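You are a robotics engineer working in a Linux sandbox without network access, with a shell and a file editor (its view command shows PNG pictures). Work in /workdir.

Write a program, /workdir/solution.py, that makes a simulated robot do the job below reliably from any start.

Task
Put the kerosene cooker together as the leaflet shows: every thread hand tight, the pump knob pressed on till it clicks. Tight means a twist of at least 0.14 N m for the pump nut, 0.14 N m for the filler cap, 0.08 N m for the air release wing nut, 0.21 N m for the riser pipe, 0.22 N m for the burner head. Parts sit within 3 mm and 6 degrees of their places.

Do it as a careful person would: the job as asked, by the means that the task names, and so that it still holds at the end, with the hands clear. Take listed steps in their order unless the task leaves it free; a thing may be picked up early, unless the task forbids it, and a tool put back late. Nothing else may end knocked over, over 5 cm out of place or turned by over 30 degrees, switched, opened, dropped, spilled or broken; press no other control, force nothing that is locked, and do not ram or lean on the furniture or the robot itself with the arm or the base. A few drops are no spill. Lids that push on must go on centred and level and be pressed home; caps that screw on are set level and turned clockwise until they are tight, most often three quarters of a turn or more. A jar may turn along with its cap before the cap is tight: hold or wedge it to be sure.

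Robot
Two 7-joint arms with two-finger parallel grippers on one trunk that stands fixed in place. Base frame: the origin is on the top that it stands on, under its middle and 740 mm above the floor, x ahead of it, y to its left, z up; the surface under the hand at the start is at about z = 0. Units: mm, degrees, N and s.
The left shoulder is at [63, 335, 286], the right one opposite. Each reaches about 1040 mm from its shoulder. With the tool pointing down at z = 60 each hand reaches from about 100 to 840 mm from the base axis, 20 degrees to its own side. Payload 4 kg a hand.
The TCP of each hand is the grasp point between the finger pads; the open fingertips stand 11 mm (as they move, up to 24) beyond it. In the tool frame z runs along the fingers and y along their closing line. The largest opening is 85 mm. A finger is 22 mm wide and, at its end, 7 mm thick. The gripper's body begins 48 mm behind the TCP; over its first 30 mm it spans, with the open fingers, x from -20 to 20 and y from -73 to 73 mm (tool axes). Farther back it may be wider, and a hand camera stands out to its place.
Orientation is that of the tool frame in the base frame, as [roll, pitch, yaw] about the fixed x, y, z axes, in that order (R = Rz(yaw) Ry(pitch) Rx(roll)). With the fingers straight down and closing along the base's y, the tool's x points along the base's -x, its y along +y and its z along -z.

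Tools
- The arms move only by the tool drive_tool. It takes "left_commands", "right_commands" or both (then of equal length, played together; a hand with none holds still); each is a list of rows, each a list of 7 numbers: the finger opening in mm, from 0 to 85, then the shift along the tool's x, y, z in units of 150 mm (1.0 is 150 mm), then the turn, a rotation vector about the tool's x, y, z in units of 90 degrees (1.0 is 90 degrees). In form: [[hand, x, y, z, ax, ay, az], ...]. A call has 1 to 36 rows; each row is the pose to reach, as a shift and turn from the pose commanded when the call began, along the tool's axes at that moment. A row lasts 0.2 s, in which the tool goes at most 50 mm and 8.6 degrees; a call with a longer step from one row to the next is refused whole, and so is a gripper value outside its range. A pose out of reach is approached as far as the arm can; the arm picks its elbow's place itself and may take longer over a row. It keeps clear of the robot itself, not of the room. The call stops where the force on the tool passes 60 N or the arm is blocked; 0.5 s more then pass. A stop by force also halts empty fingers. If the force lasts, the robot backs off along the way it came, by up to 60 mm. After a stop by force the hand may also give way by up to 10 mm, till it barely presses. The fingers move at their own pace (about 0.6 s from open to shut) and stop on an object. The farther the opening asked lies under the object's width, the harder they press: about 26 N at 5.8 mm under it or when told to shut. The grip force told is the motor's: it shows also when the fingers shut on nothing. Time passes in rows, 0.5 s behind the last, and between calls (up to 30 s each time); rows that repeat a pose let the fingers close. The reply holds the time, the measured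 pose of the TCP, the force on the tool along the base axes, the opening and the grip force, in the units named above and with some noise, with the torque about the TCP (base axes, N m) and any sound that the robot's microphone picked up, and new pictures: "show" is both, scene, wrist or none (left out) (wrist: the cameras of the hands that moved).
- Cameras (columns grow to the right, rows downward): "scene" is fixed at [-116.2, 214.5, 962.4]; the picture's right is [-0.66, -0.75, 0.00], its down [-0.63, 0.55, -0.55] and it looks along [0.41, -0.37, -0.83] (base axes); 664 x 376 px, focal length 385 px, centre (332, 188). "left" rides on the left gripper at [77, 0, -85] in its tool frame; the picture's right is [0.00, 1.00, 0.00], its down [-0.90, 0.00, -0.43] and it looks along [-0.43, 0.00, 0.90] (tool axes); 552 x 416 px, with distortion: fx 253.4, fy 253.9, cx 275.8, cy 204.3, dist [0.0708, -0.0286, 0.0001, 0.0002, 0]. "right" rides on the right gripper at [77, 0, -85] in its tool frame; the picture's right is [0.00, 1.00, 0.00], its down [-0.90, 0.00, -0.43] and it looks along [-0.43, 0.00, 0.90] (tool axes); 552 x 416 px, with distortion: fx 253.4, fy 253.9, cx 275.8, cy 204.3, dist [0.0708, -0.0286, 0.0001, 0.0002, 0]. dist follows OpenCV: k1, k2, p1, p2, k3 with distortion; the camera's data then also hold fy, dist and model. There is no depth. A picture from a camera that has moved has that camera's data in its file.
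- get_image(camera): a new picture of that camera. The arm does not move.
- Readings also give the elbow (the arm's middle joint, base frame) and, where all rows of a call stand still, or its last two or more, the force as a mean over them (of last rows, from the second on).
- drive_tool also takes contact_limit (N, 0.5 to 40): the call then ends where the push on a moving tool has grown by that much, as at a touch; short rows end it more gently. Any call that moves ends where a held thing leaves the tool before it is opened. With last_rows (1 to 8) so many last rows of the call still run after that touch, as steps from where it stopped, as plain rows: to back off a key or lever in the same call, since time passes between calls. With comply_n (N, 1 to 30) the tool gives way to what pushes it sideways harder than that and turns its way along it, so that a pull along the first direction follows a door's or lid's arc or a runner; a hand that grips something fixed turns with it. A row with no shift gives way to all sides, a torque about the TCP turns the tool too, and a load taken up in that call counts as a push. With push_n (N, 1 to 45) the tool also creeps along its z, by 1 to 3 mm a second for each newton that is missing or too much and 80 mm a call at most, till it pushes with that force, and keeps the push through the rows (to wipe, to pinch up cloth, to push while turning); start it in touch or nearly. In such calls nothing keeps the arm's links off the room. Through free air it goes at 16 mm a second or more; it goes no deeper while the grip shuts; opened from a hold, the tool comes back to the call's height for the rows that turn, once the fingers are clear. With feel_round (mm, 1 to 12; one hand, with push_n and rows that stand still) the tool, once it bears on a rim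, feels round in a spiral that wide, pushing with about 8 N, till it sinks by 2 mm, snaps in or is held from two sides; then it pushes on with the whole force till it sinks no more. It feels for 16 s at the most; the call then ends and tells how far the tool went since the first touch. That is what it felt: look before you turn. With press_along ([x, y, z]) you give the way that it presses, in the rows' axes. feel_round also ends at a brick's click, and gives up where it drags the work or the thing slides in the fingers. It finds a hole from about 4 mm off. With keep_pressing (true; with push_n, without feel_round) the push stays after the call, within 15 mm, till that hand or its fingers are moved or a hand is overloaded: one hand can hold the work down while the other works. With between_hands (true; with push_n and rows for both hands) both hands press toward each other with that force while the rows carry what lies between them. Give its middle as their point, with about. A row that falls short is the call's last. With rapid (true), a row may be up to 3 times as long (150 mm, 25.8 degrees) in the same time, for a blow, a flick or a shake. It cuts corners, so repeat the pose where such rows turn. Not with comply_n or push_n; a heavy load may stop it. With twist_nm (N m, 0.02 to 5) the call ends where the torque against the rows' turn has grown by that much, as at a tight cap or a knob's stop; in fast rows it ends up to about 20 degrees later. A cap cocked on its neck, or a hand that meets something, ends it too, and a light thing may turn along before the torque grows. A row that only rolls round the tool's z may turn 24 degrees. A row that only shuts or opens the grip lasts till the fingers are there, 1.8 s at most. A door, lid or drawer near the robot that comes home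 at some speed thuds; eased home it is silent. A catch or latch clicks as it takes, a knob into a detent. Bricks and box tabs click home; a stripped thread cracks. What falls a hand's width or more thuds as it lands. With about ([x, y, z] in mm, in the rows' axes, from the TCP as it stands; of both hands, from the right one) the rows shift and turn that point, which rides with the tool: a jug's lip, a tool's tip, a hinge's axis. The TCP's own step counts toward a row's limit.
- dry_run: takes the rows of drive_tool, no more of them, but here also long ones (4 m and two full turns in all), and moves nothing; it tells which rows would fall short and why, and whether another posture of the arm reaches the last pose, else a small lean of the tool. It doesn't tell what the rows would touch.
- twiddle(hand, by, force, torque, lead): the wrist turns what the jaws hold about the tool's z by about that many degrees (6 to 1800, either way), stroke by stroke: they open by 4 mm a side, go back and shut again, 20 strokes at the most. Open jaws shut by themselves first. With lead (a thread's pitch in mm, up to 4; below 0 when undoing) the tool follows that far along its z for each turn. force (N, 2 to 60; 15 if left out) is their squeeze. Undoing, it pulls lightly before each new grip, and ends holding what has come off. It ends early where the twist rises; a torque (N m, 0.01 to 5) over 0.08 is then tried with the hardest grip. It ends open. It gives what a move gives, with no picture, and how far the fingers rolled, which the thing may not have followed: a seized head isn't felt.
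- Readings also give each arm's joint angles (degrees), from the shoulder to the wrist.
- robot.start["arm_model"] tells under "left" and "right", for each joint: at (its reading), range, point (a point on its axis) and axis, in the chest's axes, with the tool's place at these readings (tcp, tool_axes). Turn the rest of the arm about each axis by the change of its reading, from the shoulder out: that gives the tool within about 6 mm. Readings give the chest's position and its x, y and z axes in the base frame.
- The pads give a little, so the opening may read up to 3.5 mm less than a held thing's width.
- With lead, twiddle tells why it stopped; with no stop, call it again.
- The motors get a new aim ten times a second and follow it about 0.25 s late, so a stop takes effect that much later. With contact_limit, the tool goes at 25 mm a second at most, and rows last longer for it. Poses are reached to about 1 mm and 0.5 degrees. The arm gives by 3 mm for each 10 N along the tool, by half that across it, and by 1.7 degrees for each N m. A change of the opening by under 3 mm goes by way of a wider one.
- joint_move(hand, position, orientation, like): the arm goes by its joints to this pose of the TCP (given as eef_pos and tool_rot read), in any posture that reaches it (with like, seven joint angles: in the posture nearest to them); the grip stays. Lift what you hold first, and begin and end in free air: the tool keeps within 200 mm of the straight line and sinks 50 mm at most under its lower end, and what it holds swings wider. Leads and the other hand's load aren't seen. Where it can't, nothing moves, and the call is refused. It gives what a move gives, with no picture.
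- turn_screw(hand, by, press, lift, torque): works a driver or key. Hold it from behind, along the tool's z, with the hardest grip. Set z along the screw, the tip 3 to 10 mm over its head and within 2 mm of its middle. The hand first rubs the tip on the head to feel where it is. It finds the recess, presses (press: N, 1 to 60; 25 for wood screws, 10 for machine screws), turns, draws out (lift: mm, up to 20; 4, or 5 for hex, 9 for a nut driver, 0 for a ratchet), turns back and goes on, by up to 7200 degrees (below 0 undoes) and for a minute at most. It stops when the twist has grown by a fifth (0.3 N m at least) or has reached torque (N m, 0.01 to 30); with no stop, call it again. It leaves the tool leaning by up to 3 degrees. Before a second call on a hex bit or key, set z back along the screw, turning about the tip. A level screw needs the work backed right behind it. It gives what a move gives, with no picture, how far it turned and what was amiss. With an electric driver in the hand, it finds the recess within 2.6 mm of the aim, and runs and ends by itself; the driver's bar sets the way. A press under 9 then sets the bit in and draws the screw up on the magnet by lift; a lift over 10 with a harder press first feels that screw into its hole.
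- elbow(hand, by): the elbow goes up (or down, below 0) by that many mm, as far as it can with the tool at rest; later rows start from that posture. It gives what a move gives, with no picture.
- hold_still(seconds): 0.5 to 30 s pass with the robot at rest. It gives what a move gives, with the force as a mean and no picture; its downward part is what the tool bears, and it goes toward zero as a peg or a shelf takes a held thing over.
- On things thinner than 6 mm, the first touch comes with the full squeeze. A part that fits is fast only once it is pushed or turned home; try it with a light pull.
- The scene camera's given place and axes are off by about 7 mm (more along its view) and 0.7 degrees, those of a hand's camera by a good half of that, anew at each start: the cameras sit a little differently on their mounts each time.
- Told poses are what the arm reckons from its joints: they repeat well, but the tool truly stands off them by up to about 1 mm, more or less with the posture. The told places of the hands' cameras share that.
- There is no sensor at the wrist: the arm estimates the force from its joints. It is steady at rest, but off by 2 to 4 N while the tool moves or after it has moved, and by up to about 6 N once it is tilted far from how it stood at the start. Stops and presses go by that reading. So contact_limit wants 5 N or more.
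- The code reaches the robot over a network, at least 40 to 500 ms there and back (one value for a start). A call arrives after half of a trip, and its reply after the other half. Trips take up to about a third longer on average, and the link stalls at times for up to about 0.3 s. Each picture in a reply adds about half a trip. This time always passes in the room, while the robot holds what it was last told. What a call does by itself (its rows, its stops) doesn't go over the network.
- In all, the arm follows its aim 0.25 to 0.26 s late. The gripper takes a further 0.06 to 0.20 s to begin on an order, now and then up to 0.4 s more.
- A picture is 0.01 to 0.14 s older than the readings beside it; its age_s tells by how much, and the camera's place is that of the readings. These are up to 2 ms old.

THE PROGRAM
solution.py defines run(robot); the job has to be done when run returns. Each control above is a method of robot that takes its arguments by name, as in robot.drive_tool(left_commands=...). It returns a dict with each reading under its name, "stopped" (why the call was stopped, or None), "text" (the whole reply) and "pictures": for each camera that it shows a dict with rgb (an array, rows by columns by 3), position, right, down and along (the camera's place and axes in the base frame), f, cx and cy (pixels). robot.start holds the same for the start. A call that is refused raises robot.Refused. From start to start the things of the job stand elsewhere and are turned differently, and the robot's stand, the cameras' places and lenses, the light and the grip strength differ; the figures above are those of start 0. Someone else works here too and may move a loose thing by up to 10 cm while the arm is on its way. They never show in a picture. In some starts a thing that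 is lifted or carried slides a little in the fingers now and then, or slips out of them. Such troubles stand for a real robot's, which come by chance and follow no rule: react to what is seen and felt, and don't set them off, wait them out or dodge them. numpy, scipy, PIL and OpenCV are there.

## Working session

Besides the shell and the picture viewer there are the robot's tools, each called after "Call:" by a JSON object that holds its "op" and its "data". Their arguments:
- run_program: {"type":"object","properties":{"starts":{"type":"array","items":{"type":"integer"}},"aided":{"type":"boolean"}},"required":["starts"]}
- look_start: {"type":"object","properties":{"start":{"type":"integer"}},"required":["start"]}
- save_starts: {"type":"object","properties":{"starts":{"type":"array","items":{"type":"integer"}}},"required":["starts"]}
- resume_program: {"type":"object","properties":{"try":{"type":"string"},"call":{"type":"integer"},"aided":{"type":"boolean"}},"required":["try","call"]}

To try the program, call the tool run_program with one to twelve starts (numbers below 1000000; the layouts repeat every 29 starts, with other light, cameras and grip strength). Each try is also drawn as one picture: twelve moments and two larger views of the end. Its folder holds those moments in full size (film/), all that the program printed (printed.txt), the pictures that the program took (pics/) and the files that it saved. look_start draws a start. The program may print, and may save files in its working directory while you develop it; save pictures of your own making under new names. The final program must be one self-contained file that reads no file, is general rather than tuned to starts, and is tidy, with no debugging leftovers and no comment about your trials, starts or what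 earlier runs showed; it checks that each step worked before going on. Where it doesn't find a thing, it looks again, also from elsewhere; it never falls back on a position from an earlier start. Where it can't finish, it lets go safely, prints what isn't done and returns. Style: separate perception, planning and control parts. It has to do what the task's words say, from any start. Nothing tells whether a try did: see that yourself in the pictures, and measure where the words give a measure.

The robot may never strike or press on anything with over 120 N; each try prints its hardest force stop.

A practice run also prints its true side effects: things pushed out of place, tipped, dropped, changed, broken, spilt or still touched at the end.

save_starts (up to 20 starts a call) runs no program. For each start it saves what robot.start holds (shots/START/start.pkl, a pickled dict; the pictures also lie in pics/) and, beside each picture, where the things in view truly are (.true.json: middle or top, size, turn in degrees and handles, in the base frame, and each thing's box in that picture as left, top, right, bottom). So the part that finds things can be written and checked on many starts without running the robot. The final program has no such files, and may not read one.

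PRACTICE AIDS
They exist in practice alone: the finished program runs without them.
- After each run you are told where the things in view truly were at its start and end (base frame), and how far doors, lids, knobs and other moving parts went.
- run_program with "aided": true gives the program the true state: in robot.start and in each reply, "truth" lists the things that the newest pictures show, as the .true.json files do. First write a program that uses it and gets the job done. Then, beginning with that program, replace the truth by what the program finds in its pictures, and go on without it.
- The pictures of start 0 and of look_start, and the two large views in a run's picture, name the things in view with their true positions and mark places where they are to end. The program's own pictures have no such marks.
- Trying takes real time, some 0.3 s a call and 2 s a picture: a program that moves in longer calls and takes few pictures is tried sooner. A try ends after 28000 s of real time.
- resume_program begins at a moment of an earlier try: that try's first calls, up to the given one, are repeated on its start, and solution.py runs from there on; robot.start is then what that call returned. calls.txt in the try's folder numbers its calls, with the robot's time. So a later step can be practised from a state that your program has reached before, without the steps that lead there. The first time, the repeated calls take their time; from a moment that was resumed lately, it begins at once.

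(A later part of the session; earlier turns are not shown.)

```bash
cd /workdir/src; cat e_calib.py e_find.py
```

```text
def remounted(view, change, pose):
    """Where a body would have to be for the view to show it as a camera moved by `change` does."""
    return view.pose @ inverse(change) @ inverse(view.pose) @ pose


def calibrate_on_pads(views):
    """Correct the mount of a hand's camera from pictures of its own finger pads."""
    lens, offsets = views[0].lens, lattice(*[span(14, 1.5)] * 3)
    match = sum(edge_match(view, pads(view.width), view.tool, shifted(view.tool, -offsets @ view.tool[:3, :3].T), (), 6)[0]
                for view in views)
    lens.mount = shift(*offsets[np.argmax(match)]) @ lens.mount
    fit = fit_edges(lambda v: [(view, pads(view.width), remounted(view, nudge(v), view.tool), ()) for view in views],
                    np.zeros(6), [2, 2, 2, 0.3, 0.3, 0.3], (3, 2, 1.5, 1, 0.8, 0.8))
    lens.mount = lens.mount @ nudge(fit.values)
    return fit


def calibrate_on_tank(views, tank, scenery):
    """Correct the mount of a hand's camera, and the tank's pose with it, from views all around the tank."""
    def moved(values):
        return tank @ shift(*values[:2]) @ turn(Z, values[2])

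    fit = fit_edges(lambda v: [(view, TANK.solids, remounted(view, nudge(v[3:]), moved(v)), blockers(view, TANK, tank, scenery)) for view in views],
                    np.zeros(9), [3, 3, 2, 1.5, 1.5, 1.5, 0.5, 0.5, 0.5], (5, 4, 3, 2, 1.5, 1, 0.8, 0.8))
    views[0].lens.mount = views[0].lens.mount @ nudge(fit.values[3:])
    return moved(fit.values), fit


SURE, LIKELY, DOUBTFUL = 0.52, 0.4, 0.25    # grades of a thing's quality


def likeness(colours, colour):
    """How well colours fit one that glare may wash out or shade deepen, from 0 to 1."""
    tint = np.array(colour[:2])
    depth = np.clip(colours[..., :2] @ tint / (tint @ tint), 0.55, 1.35)
    off = np.linalg.norm(colours[..., :2] - depth[..., None] * tint, axis=-1) / (0.08 + 0.11 * np.linalg.norm(tint))
    return np.exp(-0.5 * off ** 2 - 0.5 * ((colours[..., 2] - colour[2]) / 0.65) ** 2)


class Chart:
    """Pictures laid out on the table around a point, as seen from above."""

    def __init__(self, views, middle, radius, step=3.0):
        self.views, self.step = views, step
        count = len(span(radius, step))
        self.cells = (lattice(span(radius, step), span(radius, step), [0]) + [*middle[:2], 0]).reshape(count, count, 3)

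    def layers(self, height):
        """For each view: the rows and columns that it covers, their colours, and which of them it shows well."""
        for view in self.views:
            steep = np.linalg.norm(self.cells[..., :2] - view.eye[:2], axis=-1) < 1.25 * (view.eye[2] - height)
            if steep.sum() > 100:
                window = ndimage.find_objects(steep.astype(int))[0]
                pixels = view.project(self.cells[window] + height * Z)
                yield window, sample(view.colour, pixels), steep[window] & view.shows(pixels)

    def blend(self, height, measure):
        """The mean of a measure over the views, in which the lower values count more: what one view hides, another shows."""
        total, weight = np.zeros((2, *self.cells.shape[:2]), np.float32)
        for window, colours, shown in self.layers(height):
            total[window] += shown * np.sqrt(measure(colours, shown))
            weight[window] += shown
        return (total / (weight + 0.15)) ** 2

    def oddness(self, colours, shown):
        """How much each cell differs from its surroundings."""
        filled = np.where(shown[..., None], colours, colours[tuple(ndimage.distance_transform_edt(~shown, return_indices=True)[1])])
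        around = cv2.medianBlur(np.uint8(np.clip(filled * 80 + 128, 0, 255)), 2 * int(42 / self.step) + 1)
        off = (((colours - (around - 127.5) / 80) / (0.16, 0.16, 0.4)) ** 2).sum(-1)
        return off / (off + 1)

    def peaks(self, score, apart, least):
        tops = np.argwhere((score == ndimage.maximum_filter(score, int(2 * apart / self.step))) & (score > least))
        return [(score[tuple(top)], self.cells[tuple(top)]) for top in tops]

    def outline_poses(self, kind, height, lying=np.eye(4), period=360, count=2):
        """The poses in which the outline of a large thing best covers its colour, and nothing else of that colour."""
        alike = self.blend(height, lambda colours, _: likeness(colours, kind.colour))
        half, found = int((kind.radius + 25) / self.step), []
        for spin in np.arange(0, period, 5):
            pose = turn(Z, spin) @ lying @ shift(*-kind.middle)
            inside = np.zeros((2 * half + 1,) * 2, np.uint8)
            inside[tuple(np.round(carry(pose, kind.points)[:, :2] / self.step).astype(int).T + half)] = 1
            inside = cv2.morphologyEx(inside, cv2.MORPH_CLOSE, disc(2))
            rim = cv2.dilate(inside, disc(int(18 / self.step))) - inside
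            score = cv2.filter2D(alike, -1, np.float32(inside / inside.sum() - 0.7 * rim / rim.sum()), borderType=cv2.BORDER_CONSTANT)
            found += [(value, shift(*cell) @ pose) for value, cell in self.peaks(score, 60, 0.5 * score.max() + 0.01)]
        poses = []
        for _, pose in sorted(found, key=lambda entry: -entry[0]):
            if all(flat_distance(carry(pose, kind.middle), carry(other, kind.middle)) > 60 for other in poses):
                poses.append(pose)
        return poses[:count]


def floor_under(points, scenery):
    """The height of the table, or of the board, under each point."""
    floor = np.zeros(len(points))
    for thing in scenery:
        if thing.kind is BOARD:
            floor[BOARD.solids[0].distance(carry(inverse(thing.pose), points) * [1, 1, 0] + Z) < 0] = BOARD.height
    return floor


def settled(kind, pose, scenery):
    """The pose raised or lowered until the thing touches the table or the board."""
    points = carry(pose, kind.points)
    return shift(z=(floor_under(points, scenery) - points[:, 2]).max()) @ pose


def blockers(view, kind, pose, scenery):
    """The bodies that may stand between a camera and a thing."""
    sight = beads([carry(pose, kind.middle), view.eye], 15)
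    return [thing.body for thing in scenery if thing.kind not in (BOARD, STAND)
            and np.linalg.norm(sight - thing.middle, axis=1).min() < thing.kind.radius + kind.radius]


def best_views(views, kind, pose, scenery, count):
    """The views that show most of a thing, favouring near ones and different directions."""
    points, worth = carry(pose, kind.hull[::max(1, len(kind.hull) // 24)]), {}
    for view in views:
        seen = view.shows(view.project(points)) & (carry(inverse(view.pose), points)[:, 2] > 30)
        if seen.mean() > 0.4:
            seen &= ~hidden(points, view.eye, blockers(view, kind, pose, scenery))
            worth[view] = seen.mean() ** 2 / np.linalg.norm(view.eye - points.mean(0))
    chosen = []
    while worth and len(chosen) < count:
        chosen.append(max(worth, key=worth.get))
        worth = {view: value * min(1.0, 0.6 + angle_between(view.eye - points.mean(0), chosen[-1].eye - points.mean(0)) / 60)
                 for view, value in worth.items() if view is not chosen[-1] and value > 0.3 * worth[chosen[-1]]}
    return chosen


def slide_to_edges(views, kind, pose, reach, scenery):
    """The pose shifted along the table to where its edges fit best, and how well they do."""
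    pixel = max(np.linalg.norm(view.eye - pose[:3, 3]) / view.focal[0] for view in views)
    step = max(1.5 * pixel, reach / 14)
    trials = shifted(pose, lattice(span(reach, step), span(reach, step), [0]))
    spacing = max(3.0, kind.radius / pixel / 8)
    sums, counts = zip(*(edge_match(view, kind.solids, pose, trials, blockers(view, kind, pose, scenery), spacing) for view in views))
    best = np.argmax(sum(sums))
    return trials[best], sum(sums)[best] / (sum(counts) + 10)


def colour_match(views, kind, pose, scenery):
    """The share of a thing's visible surface that has its colour."""
    every = max(1, len(kind.skin[0]) // 250)
    points, normals = carry(pose, kind.skin[0][::every]), kind.skin[1][::every] @ pose[:3, :3].T
    total = weight = 0.0
    for view in views:
        facing, pixels = (unit(view.eye - points) * normals).sum(1), view.project(points)
        seen = (facing > 0.3) & view.shows(pixels) & (sample(view.rgb, pixels).min(1) < 235)
        seen[seen] = ~hidden((points + 0.3 * normals)[seen], view.eye, [(kind.solids, pose), *blockers(view, kind, pose, scenery)])
        total += facing[seen] @ likeness(sample(view.colour, pixels[seen]), kind.colour)
        weight += facing[seen].sum()
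    return (total + 1) / (weight + 4)


def refine(views, kind, pose, scenery, slack, sigmas=(2.5, 1.5, 1.0, 0.8), pivot=None):
    """Fit a thing's pose to the pictures; `slack` gives its freedom along and about the base's axes."""
    centre = shift(*carry(pose, kind.middle if pivot is None else pivot))
    front = {view: blockers(view, kind, pose, scenery) for view in views}

    def moved(values):
        return centre @ nudge(values) @ inverse(centre) @ pose

    fit = fit_edges(lambda values: [(view, kind.solids, moved(values), front[view]) for view in views], np.zeros(6), slack, sigmas)
    return moved(fit.values), fit


def appraise(views, kind, pose, scenery, slack, **options):
    """The thing at its fitted pose; its quality joins what its edges and its colour say."""
    pose, fit = refine(views, kind, pose, scenery, slack, **options)
    colour = min(1.0, 0.35 + 1.3 * colour_match(views, kind, pose, scenery))
    return Thing(kind, pose, colour * fit.support * fit.count / (fit.count + 15), fit.count)


def board_edge(kind, spot, scenery):
    """The share of the ground around a part that is board, and the direction in which that lies."""
    reach = np.linalg.norm(kind.hull[kind.hull[:, 2] < 1, :2], axis=1).max() + 8
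    ring = np.array([bearing(side) for side in range(0, 360, 6)])
    raised = floor_under(spot + reach * ring, scenery) > 0
    return raised.mean(), unit(ring[raised].sum(0))


def level_poses(kind, spot, scenery):
    """The ways in which a part may stand at a spot, upright or upside down."""
    share, _ = board_edge(kind, spot, scenery)
    floors = [0.0] * bool(share < 1) + [BOARD.height] * bool(share > 0)
    if kind is WASHER and share > 0:
        floors.append(BOARD.height + STAND.height)
    spins = np.arange(0, kind.period, 20) if kind.period else [0]
    return [shift(*spot[:2], floor + kind.middle[2]) @ turn(Z, spin) @ turn(X, tilt) @ shift(*-kind.middle)
            for tilt in kind.rests if tilt in (0, 180) for spin in spins for floor in floors]


def odd_poses(kind, spot, scenery):
    """The ways in which a part may lie on its side at a spot, or lean on the board's edge."""
    ways = [turn(Z, spin) @ turn(X, tilt) for tilt in kind.rests if tilt not in (0, 180)
            for spin in np.linspace(0, 360, int(1.1 * kind.radius), endpoint=False)]
    share, uphill = board_edge(kind, spot, scenery)
    if 0 < share < 0.65:
        ways += [turn(np.cross(uphill, Z), tilt) for tilt in (12, 23)]
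    return [settled(kind, shift(*spot[:2]) @ axes @ shift(*-kind.middle), scenery) for axes in ways]


def identify(views, kind, spot, scenery, level):
    """The best account of a small part near a spot, standing level or not; None if there is none."""
    views = best_views(views, kind, settled(kind, shift(*spot[:2]), scenery), scenery, 4)
    poses = (level_poses if level else odd_poses)(kind, spot * [1, 1, 0], scenery) if views else []
    reach = 14 + kind.radius * (0.45 if level else 0.1)
    trials = sorted((slide_to_edges(views, kind, pose, reach, scenery) for pose in poses), key=lambda trial: -trial[1])
    slack = [3, 3, 0.3, 0.01, 0.01, 12] if level else [3, 3, 1.5, 6, 6, 12]
    return likeliest(appraise(views, kind, pose, scenery, slack) for pose, match in trials[:3] if match > max(0.1, 0.75 * trials[0][1]))


def likeliest(things):
    return max(filter(None, things), key=lambda thing: thing.evidence, default=None)


def find_large(views, chart, kind, scenery):
    """The likeliest pose of a large thing that stands level on the table, or None."""
    height, spins = {TANK: (55, span(180, 6)), BOARD: (8, span(6, 2)), RACK: (38, span(6, 2)), PAN_SUPPORT: (4, span(45, 5))}[kind]
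    things = []
    for pose in chart.outline_poses(kind, height, period=90 if kind is TANK else kind.period):
        pose = shift(z=-pose[2, 3]) @ pose
        seen = best_views(views, kind, pose, scenery, 5)
        if seen:
            pose = max((slide_to_edges(seen[:3], kind, pose @ turn(Z, spin), 18, scenery) for spin in spins), key=lambda trial: trial[1])[0]
            things.append(appraise(seen, kind, pose, scenery, [4, 4, 0.01, 0.01, 0.01, 3], sigmas=(3, 2, 1.5, 1, 0.8)))
    return max(things, key=lambda thing: thing.quality, default=None)


def standing_rod(views, kind, foot, scenery):
    """The account of a rod that stands in a hole, or None."""
    pose = shift(*foot)
    views = best_views(views, kind, pose, scenery, 4)
    if not views:
        return None
    leans = np.array([pose @ turn([*lean, 0]) for lean in lattice(span(5, 0.5), span(5, 0.5))])
    match = sum(edge_match(view, kind.solids, pose, leans, blockers(view, kind, pose, scenery), 4)[0] for view in views)
    best = np.argmax(match * (1 - 0.03 * np.array([tilt_of(lean) for lean in leans])))
    return appraise(views, kind, leans[best], scenery, [1.5, 1.5, 0.3, 1, 1, 0.01], pivot=(0, 0, 0))


def find_rods(views, rack, scenery):
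    """What stands in each hole of the rod holder."""
    rods = [likeliest(standing_rod(views, kind, foot, scenery) for kind in (LEG, PLUNGER)) for foot in carry(rack.pose, RACK_HOLES)]
    return [rod for rod in rods if rod and rod.quality > DOUBTFUL]


def find_lying_rod(views, chart, kind, scenery):
    """The likeliest pose of a rod that lies on the table, or None."""
    trials = []
    for pose in chart.outline_poses(kind, 6, turn(X, kind.rests[0]), 360, 4):
        middle = shift(*carry(pose, kind.middle))
        seen = best_views(views, kind, settled(kind, pose, scenery), scenery, 4)
        turned = [settled(kind, middle @ turn(Z, end + spin) @ inverse(middle) @ pose, scenery) for end in (0, 180) for spin in span(6, 1.5)]
        if seen:
            trials.append((seen, max((slide_to_edges(seen, kind, pose, 15, scenery) for pose in turned), key=lambda trial: trial[1])[0]))
    return likeliest(appraise(seen, kind, pose, scenery, [3, 3, 1.5, 2, 2, 3]) for seen, pose in trials)


def find_small(views, chart, kinds, scenery, is_open):
    """Match small parts to the places where something of their colour stands out from the table or the board."""
    def blurred(height, measure, size):
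        return cv2.GaussianBlur(chart.blend(height, measure), (0, 0), size / chart.step)

    odd, untried = {height: blurred(height, chart.oddness, 7) for height in (10, 24)}, {}
    for kind in kinds:
        alike = {height: blurred(height, lambda colours, _: likeness(colours, kind.colour), 5) for height in odd}
        peaks = chart.peaks(np.maximum(*(odd[height] * alike[height] for height in odd)), 20, 0.03)
        spots = [cell for _, cell in sorted(peaks, key=lambda peak: -peak[0]) if is_open(cell)]
        untried[kind] = {True: spots, False: spots}
    found, offers = [], []
    for level, count, least in ((True, 7, SURE), (False, 5, SURE), (True, 20, LIKELY), (False, 8, DOUBTFUL)):
        for kind in kinds:
            if all(thing.kind is not kind for thing in found):
                free = [spot for spot in untried[kind][level]
                        if all(flat_distance(spot, thing.middle) > 0.6 * thing.kind.radius + 8 for thing in found)]
                offers += [identify(views, kind, spot, scenery, level) for spot in free[:count]]
                untried[kind][level] = free[count:]
        for offer in sorted(filter(None, offers), key=lambda thing: -thing.quality):
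            if offer.quality > least and not any(offer.kind is thing.kind or overlap(offer, thing) for thing in found):
                found.append(offer)
    return found


def overlap(a, b):
    """Whether two small things are too near each other for both to be real."""
    return flat_distance(a.middle, b.middle) < 0.5 * (a.kind.radius + b.kind.radius)


def find_part(views, kind, spot, radius, scenery, is_open):
    """The likeliest account of a part that has come to rest somewhere around a spot, or None."""
    if kind in SMALL_PARTS:
        return likeliest(find_small(views, Chart(views, spot, radius), [kind], scenery, is_open))
    chart = Chart(views, spot, radius + kind.radius, 5.0 if kind is PAN_SUPPORT else 3.0)
    if kind is PAN_SUPPORT:
        return find_large(views, chart, kind, scenery)
    return find_lying_rod(views, chart, kind, scenery)


def find_again(views, thing, scenery):
    """The account that near views give of a part at the place where it is thought to be, or None."""
    kind, pose = thing.kind, thing.pose
    if kind in (LEG, PLUNGER) and tilt_of(pose) < 30:
        return standing_rod(views, kind, pose[:3, 3], scenery)
    level = kind is PAN_SUPPORT or min(tilt_of(pose), 180 - tilt_of(pose)) < 1
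    slack = [3, 3, 0.3, 0.01, 0.01, 5] if level else [3, 3, 1.5, 4, 4, 5]
    things = [appraise(views, kind, slide_to_edges(views, kind, pose, 10, scenery)[0], scenery, slack)]
    if kind in SMALL_PARTS:
        things.append(identify(views, kind, thing.middle, scenery, True))
        if not level or likeliest(things).quality < SURE + 0.1 or 0 < board_edge(kind, thing.middle, scenery)[0] < 1:
            things.append(identify(views, kind, thing.middle, scenery, False))
    return likeliest(things)


def find_in_hand(view, kind, held, scenery):
    """The account of a part between the pads, where it may have slid or turned, in the tool's frame."""
    def appraised(pose):
        front = blockers(view, kind, view.tool @ pose, scenery)
        fit = fit_edges(lambda v: [(view, kind.solids, view.tool @ nudge(v) @ pose, front)], np.zeros(6), [1.5, 0.3, 1.5, 0.15, 2, 0.01])
        return Thing(kind, nudge(fit.values) @ pose, fit.support, fit.count)

    slides = np.array([shift(x, 0, z) @ turn(Y, angle) @ held for x, z, angle in lattice(span(8, 1), np.arange(-4, 17), span(15, 2.5))])
    match = edge_match(view, kind.solids, view.tool @ held, view.tool @ slides, (), 5)[0]
    steady, slid = appraised(held), appraised(slides[np.argmax(match)])
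    return slid if slid.quality > 1.15 * steady.quality + 0.03 else steady


def find_cooker(view, tank, parts, others):
    """The account of the tank, near its last pose; `parts` are on it, each as (kind, pose on the tank)."""
    def bodies(pose):
        return [(TANK.solids, pose)] + [(kind.solids, pose @ place) for kind, place in parts]

    def appraised(start):
        def scene(values):
            everything = bodies(start @ shift(*values[:3]) @ turn(Z, values[3]))
            return [(view, *body, others + everything[:k] + everything[k + 1:]) for k, body in enumerate(everything)]

        fit = fit_edges(scene, np.zeros(4), [2, 2, 0.3, 1.5], spacing=3.5)
        return Thing(TANK, start @ shift(*fit.values[:2]) @ turn(Z, fit.values[3]), fit.support, fit.count)

    found = appraised(tank)
    for reach, turns in ((14, span(12, 2)), (110, span(45, 5))):
        if found.quality < LIKELY:
            spots = lattice(span(reach - 14, 28), span(reach - 14, 28), [0])
            trials = [slide_to_edges([view], TANK, shift(*spot) @ tank @ turn(Z, spin), 14, []) for spot in spots for spin in turns]
            found = max(found, appraised(max(trials, key=lambda trial: trial[1])[0]), key=lambda thing: thing.quality)
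    return found
```

```bash
cd /workdir/src; cat f_kin.py g_room.py i_route.py j_survey.py
```

```text
class Linkage:
    """The kinematics of one arm: a shoulder, an elbow and a wrist, with the elbow kept on top."""

    MARGINS = np.array([5, 5, 5, 5, 8, 4, 8])

    def __init__(self, model, chest):
        points, axes = np.array(model["point"]) + chest, unit(model["axis"])
        tool = pose_of(np.array(model["tcp"]) + chest, Rotation.from_matrix(np.array(model["tool_axes"]).T).as_matrix())
        self.shoulder = np.array([*points[0, :2], points[1, 2]])
        self.foot = self.shoulder * [1, 1, 0]
        self.upper, self.fore = np.linalg.norm(points[3] - points[1]), np.linalg.norm(points[5] - points[3])
        self.hand = np.linalg.norm(tool[:3, 3] - points[5])
        self.low, self.high = np.array(model["range"]).T + np.outer([1, -1], self.MARGINS)
        self.signs, reached = np.zeros(7), np.eye(4)
        for k, (axis, angle) in enumerate(zip(axes, model["at"])):
            own = Y if k % 2 else Z
            self.signs[k] = np.sign(axis @ reached[:3, :3] @ own)
            reached = reached @ turn(own, self.signs[k] * angle)
        self.flange = reached[:3, :3].T @ tool[:3, :3]

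    def solve(self, pose):
        """The joint angles for a pose of the tool, or None."""
        reach = pose[:3, 3] - self.hand * pose[:3, 2] - self.shoulder
        span, out = np.linalg.norm(reach), math.hypot(reach[0], reach[1])
        bend = (span ** 2 - self.upper ** 2 - self.fore ** 2) / (2 * self.upper * self.fore)
        if abs(bend) > 0.97 or out < 90:
            return None
        bend, swing = math.acos(bend), math.atan2(reach[1], reach[0])
        lean = math.atan2(out, reach[2]) - math.atan2(self.fore * math.sin(bend), self.upper + self.fore * math.cos(bend))
        (c, s), (cp, sp) = (math.cos(swing), math.sin(swing)), (math.cos(lean + bend), math.sin(lean + bend))
        rest = np.array([[c * cp, s * cp, -sp], [-s, c, 0], [c * sp, s * sp, cp]]) @ pose[:3, :3] @ self.flange.T
        side = 1 if rest[0, 2] > -0.3 * abs(rest[1, 2]) else -1
        joints = self.signs * np.degrees([
            swing, lean, 0, bend, math.atan2(side * rest[1, 2], side * rest[0, 2]),
            side * math.acos(np.clip(rest[2, 2], -1, 1)), math.atan2(side * rest[2, 1], -side * rest[2, 0])])
        return joints if (joints >= self.low).all() and (joints <= self.high).all() else None

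    def bones(self, joints):
        """The shoulder, elbow and wrist, and the pose of the tool."""
        reached, points = pose_of(self.shoulder), []
        for k, (angle, length) in enumerate(zip(self.signs * joints, (0, self.upper, 0, self.fore, 0, self.hand, 0))):
            reached = reached @ turn(Y if k % 2 else Z, angle) @ shift(z=length)
            points.append(reached[:3, 3])
        return np.array(points[0:5:2]), reached @ pose_of(axes=self.flange)


class Room:
    """What stands in the hands' way: the things that are known, and the space that no picture shows to be free."""

    CELL, CORNER, SHAPE = 10.0, np.array([-500.0, -1250.0]), (165, 250)
    TALL, UNSEEN = 275.0, 700.0     # the heights to allow for on the table and beyond it

    def __init__(self, mast_top, feet):
        self.cells = self.CORNER + self.CELL * lattice(*map(np.arange, self.SHAPE))
        self.ceiling = np.full(len(self.cells), self.UNSEEN)
        self.sightings = np.zeros(len(self.cells), int)
        self.mast = np.concatenate([beads([(0, 0, 0), (0, 0, 110)]) + 30 * bearing(60 * k) for k in range(6)]
                                   + [beads([(0, 0, 110), mast_top])])
        self.feet = np.array([*feet, (0, 0, 0)])
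        self.explain(self.feet, 90)
        self.things = []
        self.refresh()

    def carve(self, view):
        """Wherever a line of sight reaches the bare table, the space above that line is free."""
        near = np.flatnonzero(np.linalg.norm(self.cells - view.eye[:2], axis=1) < 750)
        for level in (250, 200, 150, 100, 60, 30, 15, 0):
            if level < view.eye[2] - 60:
                free = near[sample(view.bare, view.project(np.c_[self.cells[near], np.full(len(near), level)])) > 250]
                self.ceiling[free] = np.minimum(self.ceiling[free], level)
                self.sightings[free] += level == 0
        under_hand = np.linalg.norm(self.cells - view.tool[:2, 3], axis=1) < 135
        self.ceiling[under_hand] = np.minimum(self.ceiling[under_hand], self.TALL)

    def explain(self, points, margin):
        """Take whatever hides the table near these points to be something known."""
        self.ceiling[cKDTree(points[:, :2]).query(self.cells, distance_upper_bound=margin)[0] < margin] = 0

    def add(self, *things):
        for thing in things:
            self.things.append(thing)
            self.explain(thing.points, 22)
        self.refresh()

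    def remove(self, *things):
        self.things = [thing for thing in self.things if thing not in things]
        self.refresh()

    def apart_from(self, thing):
        return [other for other in self.things if other is not thing]

    def refresh(self, without=None):
        """Gather the obstacles anew, leaving out the thing that is being handled."""
        self.cloud = np.concatenate([[(0, 0, -100)], *(thing.points for thing in self.apart_from(without))])
        self.cloud = self.cloud[np.abs(self.cloud[:, 2]) > 2]
        self.tree = cKDTree(self.cloud)
        self.inland = np.full(len(self.cells), -1.0)    # how far each cell lies inside the outline of the table
        table = ndimage.binary_opening((self.sightings > 1).reshape(self.SHAPE), iterations=2).ravel()
        if table.any():
            sides = ConvexHull(self.cells[table]).equations
            self.inland = -(self.cells @ sides[:, :2].T + sides[:, 2]).max(1)
        heights = np.minimum(self.ceiling, np.where(self.inland > 10, self.TALL, self.UNSEEN))
        self.heights = ndimage.maximum_filter(ndimage.minimum_filter(heights.reshape(self.SHAPE), 2), 3).ravel()

    def index(self, points):
        index = np.round((np.asarray(points)[..., :2] - self.CORNER) / self.CELL).astype(int)
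        return np.ravel_multi_index(tuple(index.T), self.SHAPE, mode="clip")

    def trespass(self, points):
        """How many of the points lie in space that isn't known to be free."""
        return int((points[:, 2] < self.heights[self.index(points)]).sum())

    def gaps(self, points, most):
        """How far each point is from the known things and the table."""
        return np.minimum(self.tree.query(points, distance_upper_bound=most)[0], np.clip(points[:, 2], 0, most))

    def clearance(self, tool, width):
        """The gap between the hand and the nearest known thing, up to 20 mm."""
        local = carry(inverse(tool), self.cloud)
        local = local[(np.abs(local[:, :2]) < 120).all(1) & (local[:, 2] < 45)]
        return min([20.0] + [plate.distance(local).min() for plate in hand_solids(width) if len(local)])

    def height_around(self, point, radius):
        return self.cloud[np.linalg.norm(self.cloud[:, :2] - point[:2], axis=1) < radius, 2].max(initial=0)

    def open_ground(self):
        """A test of whether a part not yet known might lie at a spot."""
        tall = ndimage.binary_dilation(ndimage.binary_opening(self.heights.reshape(self.SHAPE) >= 150, np.ones((9, 9)))).ravel()
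        taken = cKDTree(np.concatenate([self.feet, *(thing.points for thing in self.things if thing.kind not in (BOARD, STAND)
                                                     and thing.quality > LIKELY - 0.1 * (thing.kind not in SMALL_PARTS))])[:, :2])
        return lambda spot: (self.inland[self.index(spot)] > -15 and not tall[self.index(spot)] and taken.query(spot[:2])[0] > 5
                             and cdist([spot], self.feet).min() > 58)

    def elbow_room(self):
        """How far each cell is from anything on the table, from the board's edge and from the table's."""
        floor = floor_under(np.c_[self.cells, np.zeros(len(self.cells))], self.things).reshape(self.SHAPE)
        taken = (self.heights > 0) | (self.inland < 30) | (ndimage.morphological_gradient(floor, 2) > 0).ravel()
        taken[self.index(self.cloud[self.cloud[:, 2] > BOARD.height + 1])] = True
        taken |= cdist(self.cells, self.feet[:, :2]).min(1) < 90
        return self.CELL * ndimage.distance_transform_edt(~taken.reshape(self.SHAPE)).ravel()


CRUISE = 335.0      # height of the tool's centre on its way from place to place


def skeleton(linkage, joints):
    """Points along the middle of an arm, from its foot to its palm, and the pose of its tool."""
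    bones, tool = linkage.bones(joints)
    return beads([linkage.foot, *bones, carry(tool, (0, 0, -60))]), tool


def robot_gap(room, linkage, joints, width, others):
    """How much room an arm has to spare toward its own foot, the camera mast and the other arm's points."""
    line, tool = skeleton(linkage, joints)
    hand = carry(tool, hand_points(width))
    return min(cdist(hand, line[:22]).min() - 58, cdist(hand, room.mast).min() - 45, cdist(line[12:], room.mast).min() - 90,
               cdist(hand, others).min() - 62, cdist(line, others).min() - 132)


@dataclass(eq=False)
class Posture:
    joints: np.ndarray
    pose: np.ndarray


def posture(linkage, pose):
    joints = linkage.solve(pose)
    return None if joints is None else Posture(joints, pose)


def raised(linkage, pose, most):
    """The posture straight above a pose, as high as the arm gets up to `most`; None if that is no height at all."""
    return next(filter(None, (posture(linkage, shift(z=rise) @ pose) for rise in np.arange(most, 15, -15))), None)


def waypoints(linkage, end, cruise):
    """Sets of postures that lead from one end of a route up to cruising height and to a comfortable distance."""
    above = raised(linkage, end.pose, cruise - end.pose[2, 3])
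    out = (end.pose[:3, 3] - linkage.foot) * [1, 1, 0]
    easy = linkage.solve(hand_down(linkage.foot + unit(out) * np.clip(np.linalg.norm(out), 300, 480) + cruise * Z, heading(out)))
    if easy is not None:
        easy[6] = end.joints[6]
        easy = Posture(easy, linkage.bones(easy)[1])
    return [via for via in ([], [above], [easy], [above, easy]) if all(via)]


@dataclass
class Route:
    postures: list
    blocked: bool       # by something known or by the robot itself
    trespass: float     # into space that isn't known to be free


def plan_route(room, linkage, start, goal, width, load, others):
    """The best way between two postures; `load` holds the points of what the hand carries, in the tool's frame."""
    moving = np.concatenate([hand_points(width), load])
    cruise = CRUISE + max(0.0, moving[:, 2].max() - 60)

    def troubles(joints):
        line, tool = skeleton(linkage, joints)
        points = np.concatenate([carry(tool, moving), line[30:-12] - 50 * Z])
        gaps, spare = room.gaps(points, 30), robot_gap(room, linkage, joints, width, others)
        return np.array([((1 - gaps / 30) ** 2).sum() + max(0.0, 1 - spare / 20), room.trespass(points), max(12 - gaps.min(), -spare, 0)])

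    @lru_cache(maxsize=None)
    def leg_troubles(a, b):
        way = np.abs(b.joints - a.joints)
        steps = np.linspace(a.joints, b.joints, 3 + int(way[:6].max() / 2.5 + way[6] / 12))[1:-1]
        found = np.array([troubles(joints) for joints in steps])
        found[:, 2] = found[:, 2] > unavoidable + 3 * (unavoidable > 0)
        return found.sum(0)

    unavoidable = max(troubles(start.joints)[2], troubles(goal.joints)[2])
    best, least = None, math.inf
    for route in sorted(([start, *out, *back[::-1], goal] for out in waypoints(linkage, start, cruise)
                         for back in waypoints(linkage, goal, cruise)), key=len):
        if 0.3 * len(route) < least:
            crowding, trespass, blocked = sum(leg_troubles(a, b) for a, b in itertools.pairwise(route))
            total = 0.3 * len(route) + crowding + 0.3 * trespass + 1000 * blocked
            if total < least:
                postures = [step for a, b in itertools.pairwise(route) for step in gentle_steps(linkage, a, b)]
                best, least = Route(postures, blocked > 0, trespass), total
    return best


def gentle_steps(linkage, a, b):
    """Split a move of the joints until the tool stays near the straight line in each piece."""
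    path = np.array([linkage.bones(joints)[1][:3, 3] for joints in np.linspace(a.joints, b.joints, 9)])
    strays = np.linalg.norm(path - np.linspace(path[0], path[-1], 9), axis=1).max() > 140
    if strays or path[:, 2].min() < path[[0, -1], 2].min() - 30:
        middle = Posture((a.joints + b.joints) / 2, linkage.bones((a.joints + b.joints) / 2)[1])
        return gentle_steps(linkage, a, middle) + gentle_steps(linkage, middle, b)
    return [b]


class Coverage:
    """Chooses where to take the next picture of the table from."""

    def __init__(self, room, cameras, views):
        """`cameras` pairs the linkage of each arm with any view that it took with open fingers."""
        self.room, self.picked = room, np.flatnonzero((np.indices(room.SHAPE) % 3 == 0).all(0))
        self.points = np.c_[room.cells[self.picked], np.zeros(len(self.picked))]
        self.counts = sum((self.covered(view) for view in views), np.zeros(len(self.picked)))
        self.stands = []
        for linkage, view in cameras:
            trial = copy.copy(view)
            for out, side, roll in itertools.product((290, 380, 470, 560), span(110, 14), (0, -80, 80, -150, 150)):
                trial.tool = hand_down(linkage.foot + out * bearing(side) + (CRUISE - 20) * Z, side + roll)
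                if linkage.solve(trial.tool) is not None:
                    self.stands.append((linkage, trial.tool, self.covered(trial)))

    def covered(self, view):
        steep = np.linalg.norm(self.points[:, :2] - view.eye[:2], axis=1) < 0.95 * view.eye[2]
        return steep & view.shows(view.project(self.points))

    def add(self, view):
        self.counts += self.covered(view)
        self.stands = [stand for stand in self.stands if np.abs(stand[1] - view.tool).max() > 1.5 or
                       angle_between(stand[1][:3, 0], view.tool[:3, 0]) > 5]

    def ranked(self, middle, radius, thorough):
        """The stands that add enough to what is known around a point, the best first, each as (linkage, pose).

        Bare table needs to be seen only once, unless the search is thorough."""
        near = np.linalg.norm(self.points[:, :2] - middle[:2], axis=1) < radius
        inland = self.room.inland[self.picked]
        cluttered = thorough | (ndimage.maximum_filter(self.room.ceiling.reshape(self.room.SHAPE), 3).ravel()[self.picked] > 0)
        worth = near * np.where(self.counts == 0, inland > -120, cluttered * (inland > 0) * (self.counts < 4) * 2 / (1 + self.counts))
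        gains = [worth @ covered for _, _, covered in self.stands]
        return [self.stands[k][:2] for k in np.argsort(gains)[::-1] if gains[k] > 20]
```

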